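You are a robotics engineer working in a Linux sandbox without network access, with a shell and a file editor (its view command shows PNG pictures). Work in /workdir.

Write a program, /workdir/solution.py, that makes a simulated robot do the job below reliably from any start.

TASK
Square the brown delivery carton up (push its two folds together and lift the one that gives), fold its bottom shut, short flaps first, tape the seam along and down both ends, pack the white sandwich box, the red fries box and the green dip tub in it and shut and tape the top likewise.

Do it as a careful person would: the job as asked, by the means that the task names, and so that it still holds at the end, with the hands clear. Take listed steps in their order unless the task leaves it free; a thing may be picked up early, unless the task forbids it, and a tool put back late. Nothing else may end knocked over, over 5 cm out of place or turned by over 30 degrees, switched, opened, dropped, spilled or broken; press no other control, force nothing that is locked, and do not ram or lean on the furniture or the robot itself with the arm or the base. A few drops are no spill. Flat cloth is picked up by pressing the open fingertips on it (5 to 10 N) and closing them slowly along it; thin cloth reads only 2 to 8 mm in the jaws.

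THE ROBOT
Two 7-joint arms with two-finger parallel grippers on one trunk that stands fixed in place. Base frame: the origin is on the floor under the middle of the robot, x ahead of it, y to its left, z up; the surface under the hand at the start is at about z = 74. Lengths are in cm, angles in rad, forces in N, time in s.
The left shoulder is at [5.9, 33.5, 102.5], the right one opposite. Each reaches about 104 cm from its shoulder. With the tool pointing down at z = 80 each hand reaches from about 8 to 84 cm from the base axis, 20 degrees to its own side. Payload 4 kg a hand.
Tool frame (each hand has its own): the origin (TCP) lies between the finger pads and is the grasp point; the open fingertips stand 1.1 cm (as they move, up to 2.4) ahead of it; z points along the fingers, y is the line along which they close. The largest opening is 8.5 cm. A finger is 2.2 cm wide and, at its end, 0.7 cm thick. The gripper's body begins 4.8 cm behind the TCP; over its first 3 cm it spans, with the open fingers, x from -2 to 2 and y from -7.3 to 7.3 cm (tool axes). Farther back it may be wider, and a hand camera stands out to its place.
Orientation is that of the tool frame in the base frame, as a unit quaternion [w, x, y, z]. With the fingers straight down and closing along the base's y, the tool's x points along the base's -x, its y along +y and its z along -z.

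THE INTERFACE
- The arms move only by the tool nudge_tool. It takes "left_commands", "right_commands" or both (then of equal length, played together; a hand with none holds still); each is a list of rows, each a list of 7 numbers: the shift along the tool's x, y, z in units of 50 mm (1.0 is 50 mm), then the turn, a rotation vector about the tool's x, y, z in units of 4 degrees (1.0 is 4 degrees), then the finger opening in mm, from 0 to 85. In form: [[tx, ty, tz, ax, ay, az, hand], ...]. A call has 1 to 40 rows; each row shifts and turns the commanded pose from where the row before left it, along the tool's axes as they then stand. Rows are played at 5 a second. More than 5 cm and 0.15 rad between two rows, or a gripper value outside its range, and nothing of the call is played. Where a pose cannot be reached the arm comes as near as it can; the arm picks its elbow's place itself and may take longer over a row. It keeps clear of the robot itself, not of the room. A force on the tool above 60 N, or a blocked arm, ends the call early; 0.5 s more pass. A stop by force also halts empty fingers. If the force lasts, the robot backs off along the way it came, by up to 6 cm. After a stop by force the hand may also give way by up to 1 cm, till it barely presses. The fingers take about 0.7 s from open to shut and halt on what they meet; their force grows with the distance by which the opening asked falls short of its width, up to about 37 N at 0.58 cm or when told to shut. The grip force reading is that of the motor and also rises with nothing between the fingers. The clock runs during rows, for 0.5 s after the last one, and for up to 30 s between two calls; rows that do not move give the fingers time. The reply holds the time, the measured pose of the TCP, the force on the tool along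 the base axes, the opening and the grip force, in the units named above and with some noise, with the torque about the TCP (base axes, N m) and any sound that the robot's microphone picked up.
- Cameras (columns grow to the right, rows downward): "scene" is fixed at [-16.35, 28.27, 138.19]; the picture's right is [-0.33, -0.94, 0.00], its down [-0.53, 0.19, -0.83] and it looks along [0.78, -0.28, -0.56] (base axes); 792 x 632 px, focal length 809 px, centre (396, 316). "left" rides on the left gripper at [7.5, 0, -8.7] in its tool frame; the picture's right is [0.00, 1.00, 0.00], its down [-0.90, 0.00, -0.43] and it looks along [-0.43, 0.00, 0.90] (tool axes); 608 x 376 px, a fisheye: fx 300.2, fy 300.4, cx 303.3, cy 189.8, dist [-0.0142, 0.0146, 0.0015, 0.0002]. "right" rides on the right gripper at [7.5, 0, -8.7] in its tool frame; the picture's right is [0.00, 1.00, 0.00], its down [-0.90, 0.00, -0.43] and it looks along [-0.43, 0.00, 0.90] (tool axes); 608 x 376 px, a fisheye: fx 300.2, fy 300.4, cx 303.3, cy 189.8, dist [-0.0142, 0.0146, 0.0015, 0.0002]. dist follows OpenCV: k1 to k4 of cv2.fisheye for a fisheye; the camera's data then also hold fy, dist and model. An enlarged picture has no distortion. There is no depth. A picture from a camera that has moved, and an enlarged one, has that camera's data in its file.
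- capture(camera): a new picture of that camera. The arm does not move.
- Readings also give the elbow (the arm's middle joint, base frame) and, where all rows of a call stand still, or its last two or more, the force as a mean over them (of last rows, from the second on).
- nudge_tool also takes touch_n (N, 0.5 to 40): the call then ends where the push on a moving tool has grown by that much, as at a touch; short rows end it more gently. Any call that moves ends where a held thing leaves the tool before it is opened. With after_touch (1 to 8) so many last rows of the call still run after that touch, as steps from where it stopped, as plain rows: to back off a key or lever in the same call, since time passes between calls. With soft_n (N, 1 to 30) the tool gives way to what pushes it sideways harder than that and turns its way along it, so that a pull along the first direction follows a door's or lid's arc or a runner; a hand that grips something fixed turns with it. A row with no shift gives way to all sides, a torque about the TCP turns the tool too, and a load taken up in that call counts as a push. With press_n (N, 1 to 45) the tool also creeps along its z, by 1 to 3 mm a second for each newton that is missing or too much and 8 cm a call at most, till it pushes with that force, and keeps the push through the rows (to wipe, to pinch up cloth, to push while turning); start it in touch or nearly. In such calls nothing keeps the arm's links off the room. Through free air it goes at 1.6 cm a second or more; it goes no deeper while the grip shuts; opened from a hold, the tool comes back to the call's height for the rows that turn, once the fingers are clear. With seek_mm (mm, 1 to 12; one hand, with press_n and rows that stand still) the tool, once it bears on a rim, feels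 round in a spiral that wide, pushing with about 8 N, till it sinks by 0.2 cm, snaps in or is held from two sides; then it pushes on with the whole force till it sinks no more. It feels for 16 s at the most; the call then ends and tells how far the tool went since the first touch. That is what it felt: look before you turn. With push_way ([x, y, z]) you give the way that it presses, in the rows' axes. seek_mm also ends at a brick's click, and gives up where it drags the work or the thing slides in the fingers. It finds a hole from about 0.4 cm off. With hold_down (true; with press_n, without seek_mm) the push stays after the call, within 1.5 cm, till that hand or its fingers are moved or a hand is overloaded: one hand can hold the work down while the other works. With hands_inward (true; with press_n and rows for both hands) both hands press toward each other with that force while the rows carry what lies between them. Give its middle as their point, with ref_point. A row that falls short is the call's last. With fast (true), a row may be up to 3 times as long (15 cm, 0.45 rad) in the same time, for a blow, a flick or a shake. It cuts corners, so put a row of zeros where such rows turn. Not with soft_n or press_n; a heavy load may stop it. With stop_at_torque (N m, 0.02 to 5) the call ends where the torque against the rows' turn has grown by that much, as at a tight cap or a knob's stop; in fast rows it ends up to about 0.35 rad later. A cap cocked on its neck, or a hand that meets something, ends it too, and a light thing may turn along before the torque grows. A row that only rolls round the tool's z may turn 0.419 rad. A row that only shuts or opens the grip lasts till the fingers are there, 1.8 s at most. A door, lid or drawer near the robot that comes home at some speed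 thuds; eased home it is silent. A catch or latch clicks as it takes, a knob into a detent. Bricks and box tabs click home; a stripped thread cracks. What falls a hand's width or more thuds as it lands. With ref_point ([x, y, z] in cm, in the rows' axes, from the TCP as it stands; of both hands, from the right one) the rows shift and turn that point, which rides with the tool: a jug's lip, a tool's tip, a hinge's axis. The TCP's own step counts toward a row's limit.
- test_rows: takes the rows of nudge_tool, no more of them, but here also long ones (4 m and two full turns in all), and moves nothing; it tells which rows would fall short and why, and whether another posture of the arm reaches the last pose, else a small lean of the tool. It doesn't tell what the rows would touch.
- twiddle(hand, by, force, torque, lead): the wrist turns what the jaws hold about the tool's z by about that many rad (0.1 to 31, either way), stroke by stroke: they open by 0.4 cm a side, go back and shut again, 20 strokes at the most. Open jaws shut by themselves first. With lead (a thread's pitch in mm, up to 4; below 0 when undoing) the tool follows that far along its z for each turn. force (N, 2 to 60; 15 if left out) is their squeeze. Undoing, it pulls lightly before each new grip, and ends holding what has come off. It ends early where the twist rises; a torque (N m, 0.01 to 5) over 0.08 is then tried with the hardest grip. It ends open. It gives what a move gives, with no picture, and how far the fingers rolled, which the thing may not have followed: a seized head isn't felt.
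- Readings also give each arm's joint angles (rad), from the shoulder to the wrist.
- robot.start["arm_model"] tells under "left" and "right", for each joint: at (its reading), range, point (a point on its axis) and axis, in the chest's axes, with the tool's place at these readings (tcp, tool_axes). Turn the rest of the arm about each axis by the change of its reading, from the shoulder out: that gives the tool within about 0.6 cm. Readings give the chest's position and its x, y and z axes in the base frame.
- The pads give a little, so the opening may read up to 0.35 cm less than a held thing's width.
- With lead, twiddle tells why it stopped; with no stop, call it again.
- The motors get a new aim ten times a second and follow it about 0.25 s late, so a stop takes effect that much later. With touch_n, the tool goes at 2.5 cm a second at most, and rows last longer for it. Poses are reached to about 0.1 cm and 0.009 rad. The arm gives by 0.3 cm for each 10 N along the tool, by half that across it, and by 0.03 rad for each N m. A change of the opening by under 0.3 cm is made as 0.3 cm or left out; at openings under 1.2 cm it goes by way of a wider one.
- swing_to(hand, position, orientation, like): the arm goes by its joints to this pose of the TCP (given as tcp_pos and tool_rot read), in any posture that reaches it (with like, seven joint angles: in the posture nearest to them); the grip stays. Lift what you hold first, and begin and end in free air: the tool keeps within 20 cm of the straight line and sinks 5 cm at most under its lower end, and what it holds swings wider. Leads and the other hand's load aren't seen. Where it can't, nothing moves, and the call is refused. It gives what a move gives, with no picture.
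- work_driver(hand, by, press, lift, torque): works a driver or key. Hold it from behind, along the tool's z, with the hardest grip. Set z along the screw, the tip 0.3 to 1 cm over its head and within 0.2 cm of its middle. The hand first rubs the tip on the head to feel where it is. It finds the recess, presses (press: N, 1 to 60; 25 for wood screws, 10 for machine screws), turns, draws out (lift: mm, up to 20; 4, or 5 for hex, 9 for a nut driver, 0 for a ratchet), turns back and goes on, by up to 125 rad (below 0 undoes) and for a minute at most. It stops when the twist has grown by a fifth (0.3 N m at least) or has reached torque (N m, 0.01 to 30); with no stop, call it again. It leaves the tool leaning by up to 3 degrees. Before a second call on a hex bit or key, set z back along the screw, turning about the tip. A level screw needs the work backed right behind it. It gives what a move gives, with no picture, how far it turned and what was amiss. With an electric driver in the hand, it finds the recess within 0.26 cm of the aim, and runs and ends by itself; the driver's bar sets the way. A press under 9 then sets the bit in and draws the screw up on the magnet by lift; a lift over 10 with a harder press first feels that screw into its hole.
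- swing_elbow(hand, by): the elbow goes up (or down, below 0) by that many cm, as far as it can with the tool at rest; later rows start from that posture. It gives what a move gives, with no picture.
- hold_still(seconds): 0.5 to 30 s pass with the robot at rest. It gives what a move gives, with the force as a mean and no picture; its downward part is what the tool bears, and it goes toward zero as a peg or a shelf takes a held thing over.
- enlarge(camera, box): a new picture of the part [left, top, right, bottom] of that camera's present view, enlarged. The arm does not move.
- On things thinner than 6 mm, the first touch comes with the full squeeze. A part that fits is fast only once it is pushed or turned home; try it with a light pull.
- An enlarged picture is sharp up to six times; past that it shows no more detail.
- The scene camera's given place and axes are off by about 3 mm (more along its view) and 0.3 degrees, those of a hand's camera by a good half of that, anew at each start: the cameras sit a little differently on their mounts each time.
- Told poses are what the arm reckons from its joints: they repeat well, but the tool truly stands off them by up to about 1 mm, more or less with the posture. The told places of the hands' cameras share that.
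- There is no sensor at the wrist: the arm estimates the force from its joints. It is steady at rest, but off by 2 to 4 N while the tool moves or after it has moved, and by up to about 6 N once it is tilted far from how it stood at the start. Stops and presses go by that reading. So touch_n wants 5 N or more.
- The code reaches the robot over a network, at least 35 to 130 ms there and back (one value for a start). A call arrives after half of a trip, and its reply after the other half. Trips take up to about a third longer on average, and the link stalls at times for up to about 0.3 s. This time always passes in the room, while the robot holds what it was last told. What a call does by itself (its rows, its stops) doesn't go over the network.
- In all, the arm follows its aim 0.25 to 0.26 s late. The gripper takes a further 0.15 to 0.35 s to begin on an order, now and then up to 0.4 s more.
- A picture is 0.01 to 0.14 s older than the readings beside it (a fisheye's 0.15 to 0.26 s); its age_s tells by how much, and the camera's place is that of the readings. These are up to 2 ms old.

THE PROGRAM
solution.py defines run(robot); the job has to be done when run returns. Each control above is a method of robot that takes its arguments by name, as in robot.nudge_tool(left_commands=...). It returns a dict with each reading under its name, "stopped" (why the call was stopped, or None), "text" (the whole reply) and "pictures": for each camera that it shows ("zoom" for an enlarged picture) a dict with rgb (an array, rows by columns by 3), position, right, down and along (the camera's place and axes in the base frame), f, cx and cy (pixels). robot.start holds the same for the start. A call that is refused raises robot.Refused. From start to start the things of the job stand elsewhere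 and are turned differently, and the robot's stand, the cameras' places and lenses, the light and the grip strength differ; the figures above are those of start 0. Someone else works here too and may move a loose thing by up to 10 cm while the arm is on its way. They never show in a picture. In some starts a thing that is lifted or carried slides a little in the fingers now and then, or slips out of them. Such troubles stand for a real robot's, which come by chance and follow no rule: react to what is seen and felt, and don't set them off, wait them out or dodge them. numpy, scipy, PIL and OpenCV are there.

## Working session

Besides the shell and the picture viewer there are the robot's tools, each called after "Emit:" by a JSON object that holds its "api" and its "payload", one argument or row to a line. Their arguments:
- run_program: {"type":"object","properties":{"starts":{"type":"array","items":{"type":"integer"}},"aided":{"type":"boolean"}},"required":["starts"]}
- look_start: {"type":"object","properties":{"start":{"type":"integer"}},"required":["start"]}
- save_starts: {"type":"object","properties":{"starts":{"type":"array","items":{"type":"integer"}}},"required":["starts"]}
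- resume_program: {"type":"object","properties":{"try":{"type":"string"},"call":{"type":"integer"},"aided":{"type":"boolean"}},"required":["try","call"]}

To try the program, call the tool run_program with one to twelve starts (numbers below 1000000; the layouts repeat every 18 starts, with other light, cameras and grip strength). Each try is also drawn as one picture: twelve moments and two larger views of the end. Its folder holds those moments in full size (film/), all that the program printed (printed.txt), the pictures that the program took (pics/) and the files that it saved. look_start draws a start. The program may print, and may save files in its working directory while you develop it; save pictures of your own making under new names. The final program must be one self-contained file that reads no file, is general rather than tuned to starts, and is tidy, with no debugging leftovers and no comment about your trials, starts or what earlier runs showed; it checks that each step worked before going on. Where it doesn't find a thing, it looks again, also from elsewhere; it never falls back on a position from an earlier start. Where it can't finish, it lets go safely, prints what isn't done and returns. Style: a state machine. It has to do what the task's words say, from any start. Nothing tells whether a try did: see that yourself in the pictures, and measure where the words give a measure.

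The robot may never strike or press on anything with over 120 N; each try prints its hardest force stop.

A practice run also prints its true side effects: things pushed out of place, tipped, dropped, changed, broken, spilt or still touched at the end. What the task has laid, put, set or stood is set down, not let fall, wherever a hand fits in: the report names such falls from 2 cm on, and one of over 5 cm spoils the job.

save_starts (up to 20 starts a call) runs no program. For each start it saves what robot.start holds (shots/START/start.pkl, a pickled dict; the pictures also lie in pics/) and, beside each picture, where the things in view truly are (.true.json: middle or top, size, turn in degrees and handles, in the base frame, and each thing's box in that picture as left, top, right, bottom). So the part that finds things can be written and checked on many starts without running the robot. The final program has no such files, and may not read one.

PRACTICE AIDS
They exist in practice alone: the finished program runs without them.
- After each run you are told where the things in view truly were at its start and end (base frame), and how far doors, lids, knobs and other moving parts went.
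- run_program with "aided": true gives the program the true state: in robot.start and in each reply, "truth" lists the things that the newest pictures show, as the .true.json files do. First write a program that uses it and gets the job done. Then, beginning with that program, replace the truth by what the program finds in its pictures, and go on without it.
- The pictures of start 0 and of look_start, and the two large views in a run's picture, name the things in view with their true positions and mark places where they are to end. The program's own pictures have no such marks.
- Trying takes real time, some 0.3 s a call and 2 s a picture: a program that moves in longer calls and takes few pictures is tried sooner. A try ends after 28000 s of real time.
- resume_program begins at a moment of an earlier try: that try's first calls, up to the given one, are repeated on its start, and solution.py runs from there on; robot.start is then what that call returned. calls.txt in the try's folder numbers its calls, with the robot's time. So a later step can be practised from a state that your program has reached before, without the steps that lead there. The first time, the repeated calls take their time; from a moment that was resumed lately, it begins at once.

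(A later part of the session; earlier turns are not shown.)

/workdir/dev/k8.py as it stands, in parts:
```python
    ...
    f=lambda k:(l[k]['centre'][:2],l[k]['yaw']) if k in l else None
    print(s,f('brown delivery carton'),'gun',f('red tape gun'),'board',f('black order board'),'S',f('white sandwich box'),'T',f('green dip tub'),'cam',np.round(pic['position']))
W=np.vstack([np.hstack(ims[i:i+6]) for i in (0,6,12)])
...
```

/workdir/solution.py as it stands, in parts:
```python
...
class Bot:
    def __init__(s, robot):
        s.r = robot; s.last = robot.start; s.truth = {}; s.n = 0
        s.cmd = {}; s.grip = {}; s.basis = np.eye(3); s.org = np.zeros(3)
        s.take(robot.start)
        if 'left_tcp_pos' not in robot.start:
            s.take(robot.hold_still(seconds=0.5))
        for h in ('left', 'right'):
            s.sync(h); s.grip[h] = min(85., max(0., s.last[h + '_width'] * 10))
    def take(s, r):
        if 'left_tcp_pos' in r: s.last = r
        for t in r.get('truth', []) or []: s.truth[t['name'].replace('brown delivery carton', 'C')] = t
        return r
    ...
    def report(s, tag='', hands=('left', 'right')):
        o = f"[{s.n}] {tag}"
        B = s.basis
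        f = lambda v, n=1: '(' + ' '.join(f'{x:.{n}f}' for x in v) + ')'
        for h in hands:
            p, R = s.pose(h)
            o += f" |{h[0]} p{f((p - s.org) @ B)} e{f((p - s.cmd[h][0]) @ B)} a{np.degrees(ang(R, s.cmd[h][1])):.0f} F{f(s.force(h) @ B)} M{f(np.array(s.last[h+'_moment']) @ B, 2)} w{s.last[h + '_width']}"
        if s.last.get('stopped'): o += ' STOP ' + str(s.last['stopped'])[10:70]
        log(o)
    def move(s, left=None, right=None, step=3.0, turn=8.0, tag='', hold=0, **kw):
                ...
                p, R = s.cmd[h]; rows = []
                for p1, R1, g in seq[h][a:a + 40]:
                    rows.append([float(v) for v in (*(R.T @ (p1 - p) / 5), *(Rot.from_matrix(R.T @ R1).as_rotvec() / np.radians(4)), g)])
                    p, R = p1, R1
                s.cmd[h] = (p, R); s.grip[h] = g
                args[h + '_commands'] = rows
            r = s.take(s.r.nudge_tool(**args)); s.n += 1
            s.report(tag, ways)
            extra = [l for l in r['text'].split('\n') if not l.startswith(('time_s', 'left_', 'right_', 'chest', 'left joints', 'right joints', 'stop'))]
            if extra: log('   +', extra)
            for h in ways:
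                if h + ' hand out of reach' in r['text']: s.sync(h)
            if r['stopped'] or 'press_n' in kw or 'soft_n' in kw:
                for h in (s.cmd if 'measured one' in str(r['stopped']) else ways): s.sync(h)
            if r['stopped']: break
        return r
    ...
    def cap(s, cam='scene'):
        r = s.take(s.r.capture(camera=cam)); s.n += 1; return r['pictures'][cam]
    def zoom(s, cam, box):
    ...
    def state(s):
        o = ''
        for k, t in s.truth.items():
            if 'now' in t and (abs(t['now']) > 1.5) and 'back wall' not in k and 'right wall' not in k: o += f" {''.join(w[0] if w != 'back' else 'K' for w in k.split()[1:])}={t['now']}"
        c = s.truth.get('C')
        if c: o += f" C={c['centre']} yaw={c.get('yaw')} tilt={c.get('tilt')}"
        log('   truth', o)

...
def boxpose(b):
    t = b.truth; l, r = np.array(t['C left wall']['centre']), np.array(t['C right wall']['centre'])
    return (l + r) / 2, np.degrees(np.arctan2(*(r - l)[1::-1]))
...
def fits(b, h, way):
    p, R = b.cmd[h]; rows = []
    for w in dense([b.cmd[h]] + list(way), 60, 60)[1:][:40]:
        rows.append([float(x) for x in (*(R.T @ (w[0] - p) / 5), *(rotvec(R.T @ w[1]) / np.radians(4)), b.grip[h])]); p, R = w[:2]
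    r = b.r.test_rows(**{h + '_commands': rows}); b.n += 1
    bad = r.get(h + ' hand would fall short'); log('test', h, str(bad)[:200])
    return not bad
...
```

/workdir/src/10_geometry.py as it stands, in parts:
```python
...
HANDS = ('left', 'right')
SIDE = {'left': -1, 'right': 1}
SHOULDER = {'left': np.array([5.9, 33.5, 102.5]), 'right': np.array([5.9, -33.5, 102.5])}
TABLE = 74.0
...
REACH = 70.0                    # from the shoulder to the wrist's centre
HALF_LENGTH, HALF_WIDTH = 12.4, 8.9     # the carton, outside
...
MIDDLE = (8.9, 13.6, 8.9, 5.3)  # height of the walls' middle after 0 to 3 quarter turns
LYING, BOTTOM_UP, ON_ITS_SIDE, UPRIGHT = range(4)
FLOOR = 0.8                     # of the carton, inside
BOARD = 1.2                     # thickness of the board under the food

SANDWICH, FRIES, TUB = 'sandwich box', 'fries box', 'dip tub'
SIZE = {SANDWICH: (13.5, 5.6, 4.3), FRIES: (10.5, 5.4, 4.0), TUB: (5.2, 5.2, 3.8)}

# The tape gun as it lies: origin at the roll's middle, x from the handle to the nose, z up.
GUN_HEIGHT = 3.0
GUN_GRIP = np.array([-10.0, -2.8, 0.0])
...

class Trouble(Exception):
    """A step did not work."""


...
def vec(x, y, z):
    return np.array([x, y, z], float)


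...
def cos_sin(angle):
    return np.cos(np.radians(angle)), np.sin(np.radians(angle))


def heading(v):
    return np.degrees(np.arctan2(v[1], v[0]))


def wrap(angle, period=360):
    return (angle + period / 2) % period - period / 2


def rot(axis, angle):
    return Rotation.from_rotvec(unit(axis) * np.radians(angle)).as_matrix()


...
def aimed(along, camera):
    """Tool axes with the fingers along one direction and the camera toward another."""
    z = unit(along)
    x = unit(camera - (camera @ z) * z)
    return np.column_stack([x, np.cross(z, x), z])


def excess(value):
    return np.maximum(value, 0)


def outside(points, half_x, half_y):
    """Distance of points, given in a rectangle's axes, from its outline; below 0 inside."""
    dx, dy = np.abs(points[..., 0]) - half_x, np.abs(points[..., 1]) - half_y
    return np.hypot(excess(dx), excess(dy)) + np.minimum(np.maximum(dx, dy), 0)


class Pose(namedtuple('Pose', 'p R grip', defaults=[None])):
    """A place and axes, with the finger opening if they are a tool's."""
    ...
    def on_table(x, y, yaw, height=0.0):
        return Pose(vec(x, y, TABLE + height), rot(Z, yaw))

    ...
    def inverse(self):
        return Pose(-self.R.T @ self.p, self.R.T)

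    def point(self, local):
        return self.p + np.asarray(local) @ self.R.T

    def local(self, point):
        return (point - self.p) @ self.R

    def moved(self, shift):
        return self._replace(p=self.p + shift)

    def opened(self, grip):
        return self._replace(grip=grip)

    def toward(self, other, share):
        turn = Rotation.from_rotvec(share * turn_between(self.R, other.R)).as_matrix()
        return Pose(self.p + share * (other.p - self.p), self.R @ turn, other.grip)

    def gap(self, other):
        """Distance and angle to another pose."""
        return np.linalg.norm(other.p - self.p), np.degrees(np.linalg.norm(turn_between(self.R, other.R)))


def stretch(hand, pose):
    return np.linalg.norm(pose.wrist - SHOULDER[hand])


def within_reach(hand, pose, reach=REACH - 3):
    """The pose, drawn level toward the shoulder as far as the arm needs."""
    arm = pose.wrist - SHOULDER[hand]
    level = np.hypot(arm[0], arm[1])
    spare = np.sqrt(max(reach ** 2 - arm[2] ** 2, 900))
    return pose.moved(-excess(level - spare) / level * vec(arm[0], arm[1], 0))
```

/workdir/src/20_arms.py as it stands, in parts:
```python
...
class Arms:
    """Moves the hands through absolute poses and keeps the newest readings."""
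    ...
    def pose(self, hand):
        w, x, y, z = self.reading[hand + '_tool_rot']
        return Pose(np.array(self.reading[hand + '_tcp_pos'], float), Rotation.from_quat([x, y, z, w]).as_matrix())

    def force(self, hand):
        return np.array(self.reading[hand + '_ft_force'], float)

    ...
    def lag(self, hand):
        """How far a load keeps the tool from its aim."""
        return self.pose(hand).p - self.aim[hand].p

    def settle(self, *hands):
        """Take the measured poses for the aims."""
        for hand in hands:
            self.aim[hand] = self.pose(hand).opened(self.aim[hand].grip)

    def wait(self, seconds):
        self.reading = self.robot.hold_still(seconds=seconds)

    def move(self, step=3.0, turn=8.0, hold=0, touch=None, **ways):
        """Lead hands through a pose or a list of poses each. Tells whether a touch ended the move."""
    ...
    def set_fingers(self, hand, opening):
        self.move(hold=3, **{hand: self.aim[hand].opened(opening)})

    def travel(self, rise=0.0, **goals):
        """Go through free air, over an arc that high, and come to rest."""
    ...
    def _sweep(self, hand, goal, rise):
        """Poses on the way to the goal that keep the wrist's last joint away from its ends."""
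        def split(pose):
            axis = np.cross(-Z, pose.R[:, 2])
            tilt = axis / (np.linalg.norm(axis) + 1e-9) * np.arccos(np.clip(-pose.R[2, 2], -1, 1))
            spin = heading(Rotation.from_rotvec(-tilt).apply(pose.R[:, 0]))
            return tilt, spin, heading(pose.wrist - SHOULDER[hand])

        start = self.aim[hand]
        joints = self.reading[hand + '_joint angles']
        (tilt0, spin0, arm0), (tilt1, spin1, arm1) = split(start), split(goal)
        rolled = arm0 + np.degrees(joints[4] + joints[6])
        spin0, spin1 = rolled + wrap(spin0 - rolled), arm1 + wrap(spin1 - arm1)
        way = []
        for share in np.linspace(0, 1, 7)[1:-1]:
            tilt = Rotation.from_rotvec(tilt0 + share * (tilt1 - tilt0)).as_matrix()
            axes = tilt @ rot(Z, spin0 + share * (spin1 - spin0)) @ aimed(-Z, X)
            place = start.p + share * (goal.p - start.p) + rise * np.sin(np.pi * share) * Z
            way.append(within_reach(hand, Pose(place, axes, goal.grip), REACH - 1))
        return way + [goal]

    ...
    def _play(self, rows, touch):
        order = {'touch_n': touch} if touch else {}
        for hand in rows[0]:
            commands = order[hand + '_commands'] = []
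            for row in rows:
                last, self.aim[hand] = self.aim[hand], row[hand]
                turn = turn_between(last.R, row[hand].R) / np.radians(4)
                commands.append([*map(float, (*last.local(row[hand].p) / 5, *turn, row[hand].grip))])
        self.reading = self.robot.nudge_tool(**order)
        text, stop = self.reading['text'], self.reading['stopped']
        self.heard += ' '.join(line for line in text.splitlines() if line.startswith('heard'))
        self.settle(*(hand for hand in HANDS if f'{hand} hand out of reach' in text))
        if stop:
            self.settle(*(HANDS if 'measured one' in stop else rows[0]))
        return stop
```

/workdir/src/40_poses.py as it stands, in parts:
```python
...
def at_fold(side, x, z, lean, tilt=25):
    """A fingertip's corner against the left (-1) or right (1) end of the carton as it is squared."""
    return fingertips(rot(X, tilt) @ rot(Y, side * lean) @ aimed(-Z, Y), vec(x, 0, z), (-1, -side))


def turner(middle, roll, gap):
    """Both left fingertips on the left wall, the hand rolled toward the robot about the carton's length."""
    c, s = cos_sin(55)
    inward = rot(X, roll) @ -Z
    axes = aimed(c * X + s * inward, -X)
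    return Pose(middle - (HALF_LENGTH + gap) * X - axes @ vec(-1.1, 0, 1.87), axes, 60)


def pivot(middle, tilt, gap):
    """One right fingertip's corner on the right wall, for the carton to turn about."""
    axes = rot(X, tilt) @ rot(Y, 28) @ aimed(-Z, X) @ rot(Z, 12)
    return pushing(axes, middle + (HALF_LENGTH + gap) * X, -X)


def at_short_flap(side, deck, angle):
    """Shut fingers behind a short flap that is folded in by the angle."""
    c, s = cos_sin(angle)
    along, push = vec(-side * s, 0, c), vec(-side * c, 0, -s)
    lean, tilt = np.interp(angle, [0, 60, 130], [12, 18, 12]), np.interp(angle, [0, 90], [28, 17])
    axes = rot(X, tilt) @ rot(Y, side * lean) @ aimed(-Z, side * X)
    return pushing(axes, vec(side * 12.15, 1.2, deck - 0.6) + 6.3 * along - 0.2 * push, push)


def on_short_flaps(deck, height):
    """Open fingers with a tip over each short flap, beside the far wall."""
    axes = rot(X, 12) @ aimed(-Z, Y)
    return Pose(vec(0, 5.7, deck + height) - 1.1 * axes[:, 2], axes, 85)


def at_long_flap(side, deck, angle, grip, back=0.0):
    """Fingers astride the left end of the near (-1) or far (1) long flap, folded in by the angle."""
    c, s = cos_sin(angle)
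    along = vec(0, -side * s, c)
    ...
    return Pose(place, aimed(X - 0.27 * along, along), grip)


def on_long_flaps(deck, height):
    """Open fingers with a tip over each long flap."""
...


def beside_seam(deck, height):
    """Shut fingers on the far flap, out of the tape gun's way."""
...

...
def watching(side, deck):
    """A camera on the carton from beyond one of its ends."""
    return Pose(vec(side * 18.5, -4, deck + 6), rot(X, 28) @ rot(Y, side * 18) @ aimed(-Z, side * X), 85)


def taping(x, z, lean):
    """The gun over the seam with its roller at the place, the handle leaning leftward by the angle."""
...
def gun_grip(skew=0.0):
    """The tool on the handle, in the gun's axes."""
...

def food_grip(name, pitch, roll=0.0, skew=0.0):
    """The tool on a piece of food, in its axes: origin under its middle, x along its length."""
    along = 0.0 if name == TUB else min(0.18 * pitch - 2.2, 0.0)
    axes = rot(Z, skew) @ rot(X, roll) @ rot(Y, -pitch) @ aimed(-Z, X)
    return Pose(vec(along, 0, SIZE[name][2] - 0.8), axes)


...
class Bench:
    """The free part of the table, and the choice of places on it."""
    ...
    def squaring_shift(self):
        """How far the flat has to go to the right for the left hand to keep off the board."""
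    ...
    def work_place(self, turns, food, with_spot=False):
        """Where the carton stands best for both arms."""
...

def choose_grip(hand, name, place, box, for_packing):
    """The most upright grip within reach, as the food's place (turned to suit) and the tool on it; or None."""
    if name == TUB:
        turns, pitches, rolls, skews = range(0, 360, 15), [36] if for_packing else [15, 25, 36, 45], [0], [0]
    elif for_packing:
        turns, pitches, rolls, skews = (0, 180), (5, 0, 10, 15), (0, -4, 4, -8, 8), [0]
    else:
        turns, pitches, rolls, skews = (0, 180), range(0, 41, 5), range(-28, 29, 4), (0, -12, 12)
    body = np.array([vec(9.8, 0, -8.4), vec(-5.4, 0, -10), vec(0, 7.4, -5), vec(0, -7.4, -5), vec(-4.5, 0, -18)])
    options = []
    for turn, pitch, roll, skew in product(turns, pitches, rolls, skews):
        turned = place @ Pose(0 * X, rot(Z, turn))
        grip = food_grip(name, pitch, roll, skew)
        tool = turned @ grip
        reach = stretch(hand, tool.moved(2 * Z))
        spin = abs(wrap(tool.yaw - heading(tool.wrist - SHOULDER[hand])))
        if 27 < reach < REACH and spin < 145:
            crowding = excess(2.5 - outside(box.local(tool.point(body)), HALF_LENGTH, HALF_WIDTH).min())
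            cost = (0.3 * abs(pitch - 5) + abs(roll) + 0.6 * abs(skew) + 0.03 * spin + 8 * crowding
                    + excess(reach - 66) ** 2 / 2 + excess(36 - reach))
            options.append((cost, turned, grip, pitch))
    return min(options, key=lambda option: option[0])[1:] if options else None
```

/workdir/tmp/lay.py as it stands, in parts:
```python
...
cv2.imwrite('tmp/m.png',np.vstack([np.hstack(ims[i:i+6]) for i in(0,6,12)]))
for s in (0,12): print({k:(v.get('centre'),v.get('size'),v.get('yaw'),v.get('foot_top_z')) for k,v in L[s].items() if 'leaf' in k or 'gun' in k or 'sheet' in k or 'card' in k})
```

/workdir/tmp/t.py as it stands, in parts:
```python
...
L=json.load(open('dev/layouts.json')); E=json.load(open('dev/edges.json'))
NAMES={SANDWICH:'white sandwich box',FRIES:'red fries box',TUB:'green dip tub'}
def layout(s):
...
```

```bash
cd /workdir && cat > src/50_job.py <<'E'
# --------------------------------------------------------------------------------------------- job

class Job:
    """The state machine. Each state does one step, checks it and returns the next state."""

    ATTEMPTS = 4

    def __init__(self, robot):
        self.robot = robot
        self.arms = Arms(robot)
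        self.eyes = Eyes(robot, self.arms)
        self.box, self.shape = None, Shape(LYING, shear=FLAT)
        self.bench = self.work = self.gun = self.gun_home = self.held = None
        self.food, self.taped = {}, set()
        self.setbacks = Counter()

    def run(self):
        state = self.survey
        while state:
            try:
                state = state()
            except (Trouble, self.robot.Refused) as trouble:
                print(f'{state.__name__}: {trouble}')
                state = self.recover(state)

    def recover(self, state):
        """Get clear of everything; then try the step again, or give up."""
        step = state.__name__, self.shape.turns, len(self.food)
        self.setbacks[step] += 1
        try:
            self.back_off()
        except (Trouble, self.robot.Refused) as trouble:
            print(f'back_off: {trouble}')
        if state == self.give_up:
            return None
        if self.setbacks[step] >= self.ATTEMPTS:
            return self.give_up
        if state in (self.tape, self.return_gun) and not self.arms.carrying['right']:
            return self.fetch_gun
        return state

    # ------------------------------------------------------------------------------------- helpers

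    @property
    def deck(self):
        return MIDDLE[self.shape.turns] + 5.3

    @property
    def tries(self):
        return sum(count for (_, turns, _), count in self.setbacks.items() if turns == self.shape.turns)

    def lead(self, box=None, **order):
        """Arms.move with the ways given in the carton's axes."""
        for hand in set(HANDS) & set(order):
            way = [order[hand]] if isinstance(order[hand], Pose) else order[hand]
            order[hand] = [(box or self.box) @ pose for pose in way]
        return self.arms.move(**order)

    def rise(self, *hands, height):
        """Lift hands that are lower to that height over the table."""
        aims = {hand: self.arms.aim[hand] for hand in hands}
        self.arms.move(**{hand: [within_reach(hand, aim.moved(share * excess(TABLE + height - aim.p[2]) * Z), REACH - 1)
                                 for share in (0.5, 1)] for hand, aim in aims.items()})

    def back_off(self):
        arms = self.arms
        arms.settle(*HANDS)
        for hand in HANDS:
            if not arms.carrying[hand]:
                arms.set_fingers(hand, min(85, 10 * arms.width(hand) + 10))
                arms.shift(step=1, **{hand: -2.5 * arms.aim[hand].R[:, 2] + Z})
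        self.rise('left', height=self.deck + 14)
        self.rise('right', height=self.deck + (28 if arms.carrying['right'] == GUN else 14))

    def close_in(self, name, place, find, hover, near=2.0):
        """Hover by a thing and look, till it is seen where the hands wait for it."""
        for attempt in range(6):
            self.arms.travel(**hover(place))
            seen = find(place) or self.look_around(name, place, find, list(hover(place)))
            distance, angle = place.gap(seen)
            if distance < near and angle < 4 * near and not self.eyes.strayed:
                return seen
            place = seen
        raise Trouble(f'the {name} does not stay in one place')

    def look_around(self, name, place, find, hands):
        """Look for a thing again from higher up and from other sides."""
        self.rise(*hands, height=self.deck + 14)
        for offset in (vec(-8, 0, 0), vec(-4, 9, 0), vec(-4, -9, 0)):
            self.arms.travel(**{hand: overlooking(hand, place.p + offset, len(hands)) for hand in hands})
            seen = find(place)
            if seen:
                self.eyes.strayed = True
                return seen
        raise Trouble(f'the {name} is not to be seen')

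    def find_carton(self, near=2.0, **hovers):
        """Go to poses given in the carton's axes and see where it stands."""
        self.box = self.close_in('carton', self.box, lambda guess: self.eyes.carton(guess, self.shape),
                                 lambda box: {hand: within_reach(hand, box @ pose, REACH) for hand, pose in hovers.items()},
                                 near)

    def watch(self, *shapes):
        """Look at the carton from both ends; take on the likeliest of the shapes and tell if it is the first."""
        self.arms.travel(**{hand: within_reach(hand, self.box @ watching(SIDE[hand], self.deck)) for hand in HANDS})
        self.shape = self.eyes.likeliest(self.box, shapes)
        return self.shape == shapes[0]

    # ------------------------------------------------------------------------- finding and squaring

    def survey(self):
        found = self.eyes.survey()
        for place in (vec(55, 15, 0), vec(62, -15, 0), vec(70, -35, 0), None):
            missing = [name for name in (CARTON, GUN, *SIZE) if name not in found]
            if not missing:
                break
            if place is None:
                raise Trouble('not found: ' + ', '.join(missing))
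            self.arms.travel(**{hand: overlooking(hand, place, 2) for hand in HANDS})
            found = {**found, **self.eyes.survey()}
        self.box, self.gun = found.pop(CARTON), found.pop(GUN)
        self.food = {name: found[name] for name in SIZE}
        self.bench = Bench(self.box, self.eyes.table_edge(self.box), self.food)
        return self.square

    def square(self):
        """Push the folds together, lift the right one, and work the creases till the walls stay square."""
        arms = self.arms
        lean, tilt = fold_posture(self.box)
        self.shape = self.eyes.likeliest(self.box, [Shape(LYING, shear) for shear in (FLAT, 15, 30, 45, 60, 75, 90)])
        start = self.shape.shear
        shift = self.bench.squaring_shift() * excess(1 - start / 60)

        def folds(angle, gap=0.0):
            c, s = cos_sin(angle)
            slid = shift * np.clip((angle - 25) / 65, 0, 1)
            push = np.interp(angle, [FLAT, 15, 30, 50, 90], [0.6, 1.2, 0.9, 0.3, 0])
            return (at_fold(-1, slid - 11.8 - gap, np.interp(angle, [FLAT, 40, 90], [0.42, 0.45, 0.9]),
                            np.interp(angle, [FLAT, 15, 40, 90], [12, 14, 16, 32])),
                    at_fold(1, slid + 12 + 17 * c - push + 1.3 * gap, 0.32 + 17 * s,
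                            np.interp(angle, [15, 90], [lean, 24]), np.interp(angle, [30, 90], [tilt, 30])))

        left, right = folds(start, 1.5)
        self.find_carton(left=left.moved(10 * Z), right=right.moved(10 * Z))
        self.lead(step=2, hold=1, left=[left.moved(2.5 * Z), left], right=[right.moved(2.5 * Z), right])
        left, right = folds(start)
        self.lead(step=0.3, left=left, right=right)
        for angles in ((15, 20), (25, 30), (35, 40), (45, 50), range(55, 91, 5)):
            way = [folds(angle) for angle in angles if angle > start]
            if way:
                self.lead(step=0.7, left=[pair[0] for pair in way], right=[pair[1] for pair in way])
                if arms.squeeze(self.box) > 32:
                    raise Trouble('the folds do not give')
        self.box = self.box.moved(shift * self.box.R[:, 0])

        def left_wall(angle):
            c, s = cos_sin(angle)
            return at_fold(-1, -12 + 4 * c - 0.4 * s, 0.4 + 4 * s + 0.4 * c, np.interp(angle, [90, 135], [45, 70]))

        def right_wall(angle):
            c, s = cos_sin(angle)
            return at_fold(1, 12 + 14 * c + 0.4 * s, 0.4 + 14 * s - 0.4 * c, np.interp(angle, [90, 135], [28, 18]), 30)

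        self.lead(step=0.6, right=[at_fold(1, 13.5, z, 28, 30) for z in (17, 14.4)])
        angles = range(90, 136, 5)
        self.lead(step=0.8, left=[left_wall(a) for a in angles], right=[right_wall(a) for a in angles])
        arms.wait(10)
        self.lead(step=1, right=[right_wall(angle) for angle in range(130, 79, -10)])
        self.lead(step=1.5, left=[left_wall(135).moved(-4 * X), left_wall(110).moved(vec(-6, 0, 12))],
                  right=[right_wall(80).moved(2 * X), right_wall(80).moved(vec(4, 0, 4))])
        if not self.watch(*(Shape(LYING, shear) for shear in (90, 60, 30, FLAT))):
            raise Trouble('the carton does not stay square')
        self.work = self.bench.work_place(BOTTOM_UP, self.food)
        return self.turn

    # ------------------------------------------------------------------------------------- turning

    def turn(self):
        """Give the carton a quarter turn away from the robot, on its way to the work place."""
        turns = self.shape.turns
        self.carry(self.box.toward(self.work, 0.5) if turns == BOTTOM_UP else self.work, 90)
        if not self.watch(Shape(turns + 1), self.shape):
            raise Trouble('the carton has not turned')
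        return {BOTTOM_UP: self.fold_short, ON_ITS_SIDE: self.turn, UPRIGHT: self.pack}[turns + 1]

    def carry(self, goal, angle):
        """Take the carton between both hands and set it down at the goal, turned by 0 or 90 degrees."""
        turns = self.shape.turns
        heights = MIDDLE[turns], MIDDLE[turns + angle // 90]
        offset = {ON_ITS_SIDE: -2 * Y, UPRIGHT: 2 * Z}.get(turns, 0 * Z)
        tilts = [pivot_tilt(box, height) for box, height in zip((self.box, goal), heights)]

        def hands(share, lift, gap):
            c, s = cos_sin(share * angle)
            middle = (heights[0] * c + heights[1] * s + lift) * Z + rot(X, -share * angle) @ offset
            box = self.box.toward(goal, share)
            return (box @ turner(middle, 15 + angle * (0.5 - share), gap),
                    box @ pivot(middle, tilts[0] + share * (tilts[1] - tilts[0]), gap))

        def go(way, **order):
            self.arms.move(left=[pair[0] for pair in way], right=[pair[1] for pair in way], **order)

        left, right = (self.box.inverse() @ pose for pose in hands(0, 6, 5))
        self.find_carton(left=left, right=right)
        go([hands(0, 0, 2)], step=2)
        go([hands(0, 0, -0.5)], step=0.4, hold=3)
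        if self.arms.spread(self.box) < 0.2:
            go([hands(0, 0, 4)], step=1)
            raise Trouble('the hands do not feel the carton')
        go([hands(share, 1.2 if angle else 2, -0.5) for share in np.linspace(0, 1, 13)], step=1, turn=4)
        go([hands(1, 0.1, -0.5)], step=0.3, hold=2)
        go([hands(1, 0.1, 1)], step=0.4)
        go([hands(1, 0.1, 4), hands(1, 6, 5)], step=2)
        self.box = goal

    def misplaced(self):
        distance, angle = self.box.gap(self.work)
        return distance > 4 or angle > 12

    def put_right(self):
        """Carry the carton back to the work place if it has left it."""
        if self.misplaced():
            self.watch(self.shape)
            self.carry(self.work, 0)
            self.watch(self.shape)

    # ------------------------------------------------------------------------------------- folding

    def fold_short(self):
        """Press both short flaps in past level, so that they stay nearly flat."""
        deck, deepest = self.deck, 130 if self.shape.turns == BOTTOM_UP else 120

        def flaps(angles, lift=0.0):
            return {hand: [at_short_flap(SIDE[hand], deck, angle).moved(lift * Z) for angle in angles] for hand in HANDS}

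        hovers = {hand: watching(SIDE[hand], deck) for hand in HANDS}
        self.find_carton(**hovers)
        if self.misplaced():
            self.put_right()
            self.find_carton(**hovers)
        self.lead(step=2, **flaps([-20]))
        self.lead(step=1, **flaps(range(-10, deepest + 1, 10)))
        self.arms.wait(10)
        self.lead(step=1.2, **flaps(range(deepest - 10, 49, -10)))
        self.lead(step=2, **flaps([20, -20], 2))
        if not self.watch(self.shape._replace(short=77), self.shape._replace(short=20)):
            raise Trouble('the short flaps do not stay down')
        return self.fold_long

    def fold_long(self):
        """Crease the long flaps over the short ones, which the right hand holds down for the first."""
        arms, deck = self.arms, self.deck
        self.put_right()
        self.lead(left=watching(-1, deck).moved(vec(-3, 0, 3)), right=watching(1, deck).moved(7 * Z))
        for side, name in ((-1, 'near'), (1, 'far')):
            rest = getattr(self.shape, name)
            if rest > 30:
                continue

            def flap(angles, grip=0, back=0.0):
                return [at_long_flap(side, deck, angle, grip, back) for angle in angles]

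            holder = on_short_flaps(deck, 12) if side < 0 else watching(1, deck)
            self.find_carton(left=flap([rest], 40, 7)[0], right=holder)
            self.lead(step=2, left=flap([rest], 40, 7) + flap([rest], 40))
            arms.set_fingers('left', 0)
            if not 0.1 < arms.width('left') < 0.9:
                raise Trouble(f'the fingers missed the {name} flap')
            if side < 0:
                self.lead(step=1.5, hold=2, right=[on_short_flaps(deck, height) for height in (12, 3, -1.5)])
            self.lead(left=flap(range(rest + 5, 46, 5)))
            if side < 0:
                self.lead(step=2, right=[holder, holder.moved(12 * X)])
            self.lead(left=flap(range(50, 76, 5)))
            arms.wait(8)
            self.lead(left=flap(range(70, 39, -5)))
            arms.set_fingers('left', 30)
            self.lead(left=flap([40], 40, 7))
            self.shape = self.shape._replace(**{name: 38})
        creased = self.shape
        self.shape = self.eyes.likeliest(self.box, [creased, creased._replace(near=5), creased._replace(far=5)])
        if self.shape != creased:
            raise Trouble('a long flap has sprung back')
        return self.fetch_gun

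    # -------------------------------------------------------------------------------------- taping

    def fetch_gun(self):
        arms = self.arms

        def hover(gun):
            return {'right': within_reach('right', (gun @ gun_grip(gun_skew(gun))).moved(7 * Z).opened(55), REACH)}

        self.rise('right', height=self.deck + 8)
        over = hover(self.gun)['right']
        arms.travel(right=within_reach('right', over.moved(excess(arms.aim['right'].p[2] - over.p[2]) * Z)))
        self.gun = self.close_in(GUN, self.gun, self.eyes.gun, hover)
        self.gun_home = self.gun_home or self.gun
        grip = self.gun @ gun_grip(gun_skew(self.gun))
        arms.move(step=2, hold=1, right=[grip.moved(4 * Z), grip])
        arms.set_fingers('right', 0)
        if abs(arms.width('right') - 2.2) > 0.25:
            arms.set_fingers('right', 55)
            raise Trouble('the fingers missed the handle')
        arms.carrying['right'] = GUN
        self.held = gun_grip()
        arms.shift(step=0.7, right=2 * Z)
        return self.return_gun if self.shape.turns in self.taped else self.tape

    def tape(self):
        """Roll the tape up the right end, along the seam and down the left end, and cut it."""
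        arms, deck = self.arms, self.deck

        def roller(*way):
            return [taping(x, deck + z, lean) @ self.held for x, z, lean in way]

        self.swing_gun(self.box @ roller((24, 3, -10))[0])
        self.find_carton(left=on_long_flaps(deck, 12), right=roller((24, 3, -10))[0])
        self.lead(step=2, left=[on_long_flaps(deck, 12), on_long_flaps(deck, 7)])
        self.lead(step=1, left=on_long_flaps(deck, 0))
        self.lead(step=0.4, hold=3, left=on_long_flaps(deck, -2.2))
        self.lead(step=1.5, right=roller((19, -5.5, -20), (15, -5.5, -20)))
        for wall in (12.5, 12.1, 11.7):
            self.lead(step=0.4, hold=3, right=roller((wall, -5.5, -20)))
            self.lead(step=0.5, hold=2, right=roller((wall, -3, -20)))
            if 'rip' in arms.heard:
                break
            self.lead(step=1, right=roller((15, -3, -20), (15, -5.5, -20)))
        else:
            raise Trouble('the tape does not stick')
        corner = [(wall - 0.2 + 0.6 * c, 0.6 * s, -20 + 15 * s) for c, s in map(cos_sin, (20, 40, 60, 90))]
        self.lead(step=0.5, right=roller((wall, 0, -20), *corner))
        self.lead(step=0.8, hold=2, right=roller((7, 0.6, -5), (2, 0.6, -10)))
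        self.lead(step=0.7, left=on_long_flaps(deck, 2))
        self.lead(left=[on_long_flaps(deck, 3).moved(-3 * X).opened(0), beside_seam(deck, 3)])
        self.lead(step=0.5, hold=3, left=[beside_seam(deck, 0), beside_seam(deck, -1.5)])
        corner = [(-12.4 - 0.3 * s, 0.6 * c, 30 + a * 0.31) for a in (30, 60, 90) for c, s in [cos_sin(a)]]
        self.lead(step=0.8, right=roller((0, 0.6, 0), (-12.4, 0.6, 30)))
        self.lead(step=0.5, hold=2, right=roller(*corner, (-12.7, -5.5, 58)))
        for lean in (48, 41, 36, 31):
            self.lead(turn=2, hold=2, right=roller((-12.7, -5.5, lean)))
            if 'snap' in arms.heard:
                break
        self.lead(step=0.7, right=roller((-16.5, -5.5, lean)))
        self.lead(right=roller((-17, 4, 24), (20, 5, 0)))
        self.lead(step=1, left=beside_seam(deck, 4))
        self.shape = Shape(self.shape.turns, short=90, near=90, far=90)
        self.lead(left=beside_seam(deck, 8).moved(-10 * X))
        self.taped.add(self.shape.turns)
        return self.return_gun

    def swing_gun(self, goal):
        """Carry the gun between its lying and its upright posture, turning it well right of the carton."""
        arms = self.arms
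        place = self.box.point(vec(34, -4, 37))
        start = arms.aim['right']
        if start.gap(goal)[1] > 60:
            self.rise('right', height=14)
            arms.travel(right=within_reach('right', start._replace(p=place)))
            arms.travel(right=within_reach('right', goal._replace(p=place)))
        arms.travel(right=goal)

    def return_gun(self):
        arms = self.arms
        grip = gun_rest(self.gun_home) @ self.held
        self.swing_gun(within_reach('right', grip.moved(10 * Z), REACH))
        arms.move(step=1.5, right=grip.moved(2 * Z))
        arms.move(step=0.4, hold=2, right=grip)
        arms.carrying['right'] = None
        arms.set_fingers('right', 50)
        arms.shift(step=1.5, right=7 * Z)
        self.gun = self.eyes.gun(grip @ self.held.inverse())
        if not self.gun:
            self.gun = self.gun_home
            raise Trouble('the tape gun is not lying in its place')
        self.rise('right', height=self.deck + 10)
        if self.shape.turns == UPRIGHT:
            return self.finish
        far = any(not choose_grip('right', name, place, self.box, True) for name, place in self.food.items())
        self.work = self.bench.work_place(UPRIGHT, self.food, far)
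        self.watch(self.shape)
        return self.turn

    # ------------------------------------------------------------------------------------- packing

    def pack(self):
        """Put the next piece of food in; the left hand passes on what the right cannot reach."""
        arms, name = self.arms, next(iter(self.food))
        if not arms.carrying['right']:
            self.put_right()
            if arms.carrying['left'] or not choose_grip('right', name, self.food[name], self.box, True):
                self.pass_on(name)
            self.park('left')
            self.pick('right', name)
        lowered, final = STOWAGE[name]

        def stowed(x, height):
            return Pose(vec(x, 0, FLOOR + height), rot(Z, 0 if name == TUB else 90)) @ self.held

        self.find_carton(right=stowed(lowered, 21))
        self.lead(step=1.5, right=[stowed(lowered, 21), stowed(lowered, 1)])
        self.lead(step=0.4, hold=2, right=[stowed(lowered, 0.4), stowed(final, 0.4), stowed(final, 0)])
        self.release('right')
        self.lead(step=2, right=stowed(final, 21).opened(None))
        if not self.eyes.inside(name, self.box):
            raise Trouble(f'the {name} is not in the carton')
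        del self.food[name]
        return self.pack if self.food else self.fold_short

    def park(self, hand):
        self.rise(hand, height=self.deck + 16)
        self.arms.travel(**{hand: parked(hand)})

    def pass_on(self, name):
        arms = self.arms
        if not arms.carrying['left']:
            self.rise('right', height=self.deck + 16)
            arms.travel(right=within_reach('right', self.box @ watching(1, self.deck + 8)))
            self.pick('left', name, 8)
        spot = self.bench.spot(self.box)
        turns = range(0, 360, 15) if name == TUB else (0, 180)
        spot = min((spot @ Pose(0 * X, rot(Z, turn)) for turn in turns),
                   key=lambda place: awkwardness('left', place @ self.held, self.box))
        tool = spot @ self.held
        arms.travel(left=tool.moved(8 * Z))
        arms.move(step=1.5, left=tool.moved(1 * Z))
        arms.move(step=0.3, hold=2, left=tool)
        self.release('left')
        arms.shift(step=2, left=8 * Z)
        self.food[name] = spot

    def pick(self, hand, name, lift=22):
        arms = self.arms

        def grip(place):
            choice = choose_grip(hand, name, place, self.box, hand == 'right')
            if not choice:
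                self.food[name] = place
                raise Trouble(f'the {hand} hand does not reach the {name}')
            return choice

        def hover(place, height=8):
            turned, held = grip(place)
            return {hand: within_reach(hand, (turned @ held).moved(height * Z).opened(78), REACH)}

        self.rise(hand, height=self.deck + 14)
        arms.travel(**hover(self.food[name], 20))
        self.food[name] = self.close_in(name, self.food[name], lambda guess: self.eyes.food(name, guess), hover)
        turned, self.held = grip(self.food[name])
        tool = turned @ self.held
        arms.travel(**{hand: tool.moved(5 * Z)})
        arms.move(step=1.5, hold=1, **{hand: tool})
        width = SIZE[name][1] / np.hypot(self.held.R[1, 1], 0)
        arms.set_fingers(hand, 10 * width - 5)
        if arms.reading[hand + '_finger_force'] < 8:
            arms.set_fingers(hand, 78)
            raise Trouble(f'the fingers missed the {name}')
        arms.carrying[hand] = name
        arms.shift(step=0.7, **{hand: 2 * Z})
        self.rise(hand, height=tool.p[2] - TABLE + lift)

    def release(self, hand):
        self.arms.carrying[hand] = None
        self.arms.set_fingers(hand, 10 * self.arms.width(hand) + 8)

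    # -------------------------------------------------------------------------------------- ending

    def finish(self):
        self.watch(self.shape)
        for hand in HANDS:
            self.park(hand)
        print('The carton is packed and taped.')

    def give_up(self):
        """Set down what the hands hold and tell what is left to do."""
        steps = {'squaring the carton': self.work, 'taping its bottom': BOTTOM_UP in self.taped,
                 'packing it': self.bench and not self.food, 'taping its top': UPRIGHT in self.taped}
        print('Not done: ' + (', '.join(step for step, done in steps.items() if not done) or 'tidying up'))


def run(robot):
    Job(robot).run()
E
python3 - <<'E'
import re
p='/workdir/src/40_poses.py'; s=open(p).read()
s=s.replace('''def turner(middle''','''def fold_posture(flat):
    """Lean and tilt with which the right hand reaches the flat's right fold."""
    postures = [(10, 25), (10, 35), (10, 45), (6, 45), (2, 45), (-3, 45), (-3, 52)]
    return next((p for p in postures if stretch('right', flat @ at_fold(1, 31, 4, *p)) < REACH - 1), postures[-1])


def turner(middle''')
s=s.replace('''def at_short_flap(side''','''def pivot_tilt(box, height):
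    return next((tilt for tilt in range(25, 55, 5)
                 if stretch('right', box @ pivot((height + 4) * Z, tilt, 3)) < REACH - 3), 55)


def at_short_flap(side''')
s=s.replace('''rot(Y, side * 18) @ aimed(-Z, side * X), 85)
''','''rot(Y, side * 18) @ aimed(-Z, side * X))


def overlooking(hand, point, hands):
    """In the base's axes: a camera high over the point; two hands keep apart."""
    axes = rot(Y, -30) @ aimed(-Z, X)
    return within_reach(hand, Pose(vec(point[0] - 6, point[1] - 14 * SIDE[hand] * (hands - 1), TABLE + 36), axes, 85))


def parked(hand):
    """In the base's axes: a hand out of the other's way."""
    return Pose(vec(42, -48 * SIDE[hand], TABLE + 36), rot(Y, -15) @ aimed(-Z, X))
''')
s=s.replace('''def food_grip(name''','''def gun_skew(gun):
    """The least skew of the fingers on the handle with which the right arm reaches it."""
    return min(range(-24, 25, 3), key=lambda skew: abs(skew) + 20 * excess(stretch('right', gun @ gun_grip(skew)) - REACH))


def gun_rest(home):
    """The place nearest to the gun's own at which the right arm can lay it down."""
    def cost(place):
        distance, angle = place.gap(home)
        return distance ** 2 + (angle / 6) ** 2 + 30 * excess(stretch('right', place @ gun_grip()) - REACH + 0.5)

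    middle = vec(-3.65, -0.9, 0)
    return min((home @ Pose(middle + vec(x, y, 0) - rot(Z, turn) @ middle, rot(Z, turn))
                for x, y, turn in product(range(-3, 4), range(-3, 4), range(-21, 22, 3))), key=cost)


def food_grip(name''')
a=s.index('def choose_grip')
s=s[:a]+'''def awkwardness(hand, tool, box):
    """What a tool pose costs in reach, in roll of the wrist and in nearness to the carton."""
    body = np.array([vec(9.8, 0, -8.4), vec(-5.4, 0, -10), vec(0, 7.4, -5), vec(0, -7.4, -5), vec(-4.5, 0, -18)])
    reach = stretch(hand, tool.moved(2 * Z))
    spin = abs(wrap(tool.yaw - heading(tool.wrist - SHOULDER[hand])))
    crowding = excess(2.5 - outside(box.local(tool.point(body)), HALF_LENGTH, HALF_WIDTH).min())
    beyond = excess(reach - REACH) + excess(27 - reach) + excess(spin - 145)
    return 0.03 * spin + 8 * crowding + excess(reach - 66) ** 2 / 2 + excess(36 - reach) + (1000 + beyond) * (beyond > 0)


def choose_grip(hand, name, place, box, for_packing):
    """The most upright grip within reach, as the food's place (turned to suit) and the tool on it; or None."""
    if name == TUB:
        turns, pitches, rolls, skews = range(0, 360, 15), [36] if for_packing else [15, 25, 36, 45], [0], [0]
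    elif for_packing:
        turns, pitches, rolls, skews = (0, 180), (5, 0, 10, 15), (0, -4, 4, -8, 8), [0]
    else:
        turns, pitches, rolls, skews = (0, 180), range(0, 41, 5), range(-28, 29, 4), (0, -12, 12)
    options = []
    for turn, pitch, roll, skew in product(turns, pitches, rolls, skews):
        turned, grip = place @ Pose(0 * X, rot(Z, turn)), food_grip(name, pitch, roll, skew)
        cost = 0.3 * abs(pitch - 5) + abs(roll) + 0.6 * abs(skew) + awkwardness(hand, turned @ grip, box)
        options.append((cost, turned, grip))
    cost, *choice = min(options, key=lambda option: option[0])
    return choice if cost < 1000 else None
'''
open(p,'w').write(s)
p='/workdir/src/10_geometry.py'; s=open(p).read()
s=s.replace('''SANDWICH, FRIES, TUB = 'sandwich box', 'fries box', 'dip tub'
''','''FLAT = 2                        # angle between the walls of the flat carton

CARTON, GUN, SANDWICH, FRIES, TUB = 'carton', 'tape gun', 'sandwich box', 'fries box', 'dip tub'
''').replace('''
# The tape gun as it lies''','''STOWAGE = {SANDWICH: (-4.0, -4.0), FRIES: (3.8, 2.0), TUB: (8.3, 8.3)}    # x when lowered and when let go

# The tape gun as it lies''').replace('''class Trouble(''','''# The carton's quarter turns, the angle between its walls, and how far its upper flaps are folded in.
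Shape = namedtuple('Shape', 'turns shear short near far', defaults=[90, 0, 0, 0])


class Trouble(''').replace("under the food\n\nFLAT","under the food\nFLAT")
open(p,'w').write(s)
p='/workdir/src/20_arms.py'; s=open(p).read()
s=s.replace('''    def settle(self''','''    def spread(self, box):
        """How far the carton keeps the hands apart."""
        return (self.lag('right') - self.lag('left')) @ box.R[:, 0]

    def squeeze(self, box):
        """The mean force with which the hands push the carton's ends together."""
        return (self.force('right') - self.force('left')) @ box.R[:, 0] / 2

    def settle(self''')
open(p,'w').write(s)
E
cat > dev/hook.py <<'E'

# ======================================================================================== dev hook
import json, pickle, sys, time, traceback
np.set_printoptions(precision=2, suppress=True, linewidth=200)
LOGF = open('log.txt', 'w')
def log(*a):
    print(*a, file=LOGF); LOGF.flush()
_print = print
def f3(v, n=1): return '(' + ' '.join(f'{x:.{n}f}' for x in v) + ')'
TN = {SANDWICH: 'white sandwich box', FRIES: 'red fries box', TUB: 'green dip tub', GUN: 'red tape gun'}

class Tap:
    """wraps the robot: logs each call, keeps the truth"""
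    def __init__(s, robot):
        s.r = robot; s.start = robot.start; s.Refused = robot.Refused; s.truth = {}; s.n = 0; s.job = None; s.fresh = set()
        s.take(robot.start); s.last = robot.start
    def take(s, r):
        if r.get('truth'): s.fresh = set()
        for t in r.get('truth', []) or []:
            k = t['name'].replace('brown delivery carton', 'C'); s.truth[k] = t; s.fresh.add(k)
        if 'left_tcp_pos' in r: s.last = r
    def where(s):
        f = sys._getframe(2); out = []
        while f:
            if isinstance(f.f_locals.get('self'), Job) and f.f_code.co_name not in ('lead', 'go', 'run', '<lambda>'):
                out.append(f'{f.f_code.co_name}:{f.f_lineno - JOB0}')
            f = f.f_back
        return '<'.join(out[:2])
    def brief(s):
        o = ''
        for k, t in s.truth.items():
            if 'now' in t and abs(t['now']) > 1.5 and 'back wall' not in k and 'right wall' not in k:
                if 'bottom' in k and s.job and s.job.shape.turns > 1 and abs(t['now'] - 90) < 2: continue
                o += f" {''.join(w[0] if w != 'back' else 'K' for w in k.split()[1:])}={t['now']:.0f}"
        tb = true_box(s)
        if tb and s.job and s.job.box:
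            o += f" d{f3(s.job.box.local(tb.p)[:2])} {wrap(tb.yaw - s.job.box.yaw):.0f} t{s.truth['C'].get('tilt')}"
        if s.job:
            for h, thing in s.job.arms.carrying.items():
                if thing and TN[thing] in s.fresh:
                    w, x, y, z = s.last[h + '_tool_rot']; P = Pose(np.array(s.last[h + '_tcp_pos']), Rotation.from_quat([x, y, z, w]).as_matrix())
                    o += f" in{f3(P.local(np.array(s.truth[TN[thing]]['centre'])))}"
        return o
    def __getattr__(s, name):
        def call(**kw):
            s.n += 1
            try: r = getattr(s.r, name)(**kw)
            except s.Refused as e:
                log(f'[{s.n}] {s.where()} REFUSED {name} {e}'); s.n -= 1; raise
            s.take(r)
            if name in ('capture', 'enlarge', 'test_rows'): return r
            o = f"[{s.n}] {r['time_s']:.0f}s {s.where()}" + ('' if name == 'nudge_tool' else ' ' + name)
            B = s.job.box if s.job and s.job.box else Pose(vec(0, 0, 0), np.eye(3))
            for h in HANDS:
                if h + '_commands' in kw or kw.get('hand') == h:
                    p = np.array(r[h + '_tcp_pos']); aim = s.job.arms.aim[h]
                    o += f" |{h[0]} p{f3(B.local(p))} e{f3((p - aim.p) @ B.R)} F{f3(np.array(r[h + '_ft_force']) @ B.R, 0)}"
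                    if r[h + '_width'] > .05: o += f" w{r[h + '_width']:.2f}/{r[h + '_finger_force']:.0f}"
                    if 'travel' in [f.name for f in traceback.extract_stack()]: o += ' q' + f3(r[h + '_joint angles'])
            if r.get('stopped'): o += ' STOP ' + str(r['stopped'])[:150]
            extra = [l[:150] for l in r['text'].split('\n') if not l.startswith(('time_s', 'left_', 'right_', 'chest', 'left joints', 'right joints', 'stop'))]
            b = s.brief()
            log(o + (' ' + str(extra) if extra else '') + (' =>' + b if b != getattr(s, 'lastb', None) else '')); s.lastb = b
            return r
        return call

def true_box(tap):
    t = tap.truth
    if 'C' not in t: return None
    c = t['C']
    if 'C left wall' in t and 'C right wall' in t and t['C left wall']['now'] > 70 and c['tilt'] > 20:
        l, r = np.array(t['C left wall']['centre']), np.array(t['C right wall']['centre'])
        yaw = heading(r - l); 
        if c['tilt'] > 80 and c['tilt'] < 100 and abs(wrap(c['yaw'] - yaw, 180)) < 8: yaw += wrap(c['yaw'] - yaw, 180)
        return Pose.on_table(*((l + r) / 2)[:2], yaw)
    return Pose.on_table(*c['centre'][:2], c['yaw'])
def true_shape(tap):
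    t = tap.truth; c = t['C']
    lw = t['C left wall']['now'] if 'C left wall' in t else 2
    z = c['centre'][2] - TABLE
    turns = LYING if z < 2.5 else UPRIGHT if z < 8 else BOTTOM_UP if z < 15.5 else ON_ITS_SIDE
    end = 'bottom' if turns == BOTTOM_UP else 'top'
    g = lambda n: t.get(f'C {n} {end} flap', {}).get('now', 0)
    near, far = ('front', 'back') if turns == BOTTOM_UP else ('back', 'front')
    return Shape(turns, lw, min(g('left'), g('right')), g(near), g(far))
def true_thing(tap, name):
    t = tap.truth.get(TN[name])
    if not t: return None
    if name == GUN:
        return Pose.on_table(*t['centre'][:2], t['yaw'], GUN_HEIGHT) @ Pose(vec(3.65, .9, 0), np.eye(3))
    return Pose.on_table(*t['centre'][:2], t['yaw'], t['foot_top_z'][0] - TABLE)

RECORDS = []
def record(eyes, kind, pics, **kw):
    tap = eyes.robot; out = {}
    for cam, p in pics.items():
        out[cam] = {k: v for k, v in p.items() if k != 'rgb'}
        out[cam]['png'] = cv2.imencode('.png', np.ascontiguousarray(p['rgb']), [cv2.IMWRITE_PNG_COMPRESSION, 1])[1]
    plain = lambda v: ('Pose', v.p, v.R) if isinstance(v, Pose) else ('Shape', *v) if isinstance(v, Shape) else [plain(x) for x in v] if isinstance(v, (list, tuple)) else v
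    rec = dict(kind=kind, n=tap.n, where=tap.where(), pics=out, truth=dict(tap.truth), fresh=set(tap.fresh), carrying=dict(eyes.arms.carrying),
               reading={k: v for k, v in tap.last.items() if k not in ('pictures', 'truth')}, **{k: plain(v) for k, v in kw.items()})
    pickle.dump(rec, open(f'look_{tap.n:04d}_{kind}.pkl', 'wb'))

class TruthEyes:
    def __init__(s, robot, arms):
        s.robot, s.arms, s.strayed = robot, arms, False
    def shoot(s, kind, cams=('scene', 'left', 'right'), **kw):
        s.strayed = False
        pics = {c: s.robot.capture(camera=c)['pictures'][c] for c in cams}
        record(s, kind, pics, **kw)
    def survey(s):
        out = {n: true_thing(s.robot, n) for n in TN}; out[CARTON] = true_box(s.robot)
        return {k: v for k, v in out.items() if v}
    def table_edge(s, flat):
        best = min(EDGES, key=lambda e: np.hypot(e[0] - flat.p[0], e[1] - flat.p[1])); a, d = best[2:]
        c, si = cos_sin(a + 90); return Pose.on_table(d * c, d * si, a)
    def carton(s, guess, shape):
        s.shoot('carton', guess=guess, shape=shape); return true_box(s.robot)
    def likeliest(s, box, shapes):
        s.shoot('likeliest', guess=box, shapes=list(shapes)); t = true_shape(s.robot); log('   shape', t)
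        return min(shapes, key=lambda x: 1000 * abs(x.turns - t.turns) + sum(abs(a - b) for a, b in zip(x[1:], t[1:])))
    def gun(s, guess):
        s.shoot('gun', ('scene', 'right'), guess=guess); g = true_thing(s.robot, GUN); log('   gun', g.p, g.yaw, s.robot.truth[TN[GUN]]['tilt']); return g
    def food(s, name, guess):
        s.shoot('food', guess=guess, name=name); g = true_thing(s.robot, name); log('   food', name, g.p, g.yaw)
        return g @ Pose(0 * X, rot(Z, 180)) if abs(wrap(g.yaw - guess.yaw)) > 90 and name != TUB else g._replace(R=guess.R) if name == TUB else g
    def inside(s, name, box):
        s.shoot('inside', ('right',), guess=box, name=name)
        for n in SIZE:
            t = s.robot.truth.get(TN[n])
            if t: log('   inside', n, f3(true_box(s.robot).local(np.array(t['centre']))), wrap(t['yaw'] - box.yaw, 180), t['tilt'], TN[n] in s.robot.fresh)
        return True

import inspect
JOB0 = 0
def run(robot):
    global print, Eyes
    tap = Tap(robot)
    def print(*a, **k):
        _print(*a, **k)
        if not k: log('!!', *a)
    if STUB: Eyes = TruthEyes
    if 'left_tcp_pos' not in robot.start: tap.start = tap.hold_still(seconds=0.5)
    job = Job(tap); tap.job = job
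    try:
        if RESUME: resume(job, tap)
        else: job.run()
    except Exception:
        log(traceback.format_exc()); raise
E
cat > build.sh <<'E'
#!/bin/bash
# build.sh            -> final solution.py
# build.sh stub|log [extra.py] -> with dev hook
cd /workdir
python3 - "$@" <<'P'
import sys,glob,json
a=sys.argv[1:]
parts=[open(f).read().rstrip('\n') for f in sorted(glob.glob('src/*.py'))]
s='\n\n\n'.join(parts)+'\n'
if a:
    L=json.load(open('dev/layouts.json')); E=json.load(open('dev/edges.json'))
    edges=[[*L[k]['brown delivery carton']['centre'][:2],*E[k]] for k in E]
    s+=f"STUB={a[0]=='stub'}\nRESUME=False\nEDGES={edges}\n"+open('dev/hook.py').read()
    for f in a[1:]: s+=open(f).read()
open('solution.py','w').write(s); compile(s,'solution.py','exec'); print(len(s.splitlines()),'lines')
P
E
chmod +x build.sh; ./build.sh stub; python3 - <<'E'
import json
L=json.load(open('/workdir/dev/layouts.json'))
for k,l in L.items(): print(k,l['brown delivery carton']['centre'][:2],l['brown delivery carton']['yaw'],l.get('red tape gun'))
E
```

```text
1155 lines
0 [59.9, -4.4] -61.0 None
1 [62.9, -20.1] -99.0 None
2 [62.6, -1.9] -48.0 None
3 [60.7, 1.3] -44.0 None
4 [60.8, -13.4] -45.0 None
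5 [60.3, -16.5] -33.0 None
6 [63.8, -10.7] -53.0 None
7 [60.8, -15.5] -100.0 None
8 [60.6, -10.1] -53.0 None
9 [67.9, -21.5] -101.0 None
10 [61.5, -12.9] -55.0 None
11 [64.5, -12.7] -57.0 None
12 [58.5, -17.5] -90.0 None
13 [60.8, -13.4] -45.0 None
14 [63.5, -22.5] -90.0 {'name': 'red tape gun', 'centre': [67.5, -64.0, 76.9], 'size': [30.7, 12.5, 5.8], 'yaw': 0.0, 'tilt': 0, 'foot_top_z': [74.0, 79.8], 'handles': [[58.1, -65.7, 76.9]], 'box': [-40, 152, 5, 270]}
15 [68.5, -17.5] -90.0 None
16 [60.8, -13.4] -45.0 None
17 [61.0, -14.7] -46.0 None
```

```bash
cd /workdir && python3 - <<'E'
import pickle,numpy as np
from PIL import Image, ImageDraw
W=Image.new('RGB',(6*330,3*264))
for s in range(18):
    st=pickle.load(open(f'shots/{s}/start.pkl','rb'))
    im=Image.fromarray(st['pictures']['scene']['rgb']).resize((330,264),Image.LANCZOS); ImageDraw.Draw(im).text((3,3),str(s),fill=(255,255,0),font_size=18)
    W.paste(im,(330*(s%6),264*(s//6)))
W.save('tmp/m.png')
W=Image.new('RGB',(6*330,6*204))
for s in range(18):
    st=pickle.load(open(f'shots/{s}/start.pkl','rb'))
    for j,c in enumerate(('left','right')):
        im=Image.fromarray(st['pictures'][c]['rgb']).resize((330,204),Image.LANCZOS); ImageDraw.Draw(im).text((3,3),str(s)+c[0],fill=(255,255,0),font_size=18)
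        W.paste(im,(330*((2*s+j)%6),204*((2*s+j)//6)))
W.save('tmp/m2.png')
E
```

```text
(no output)
```

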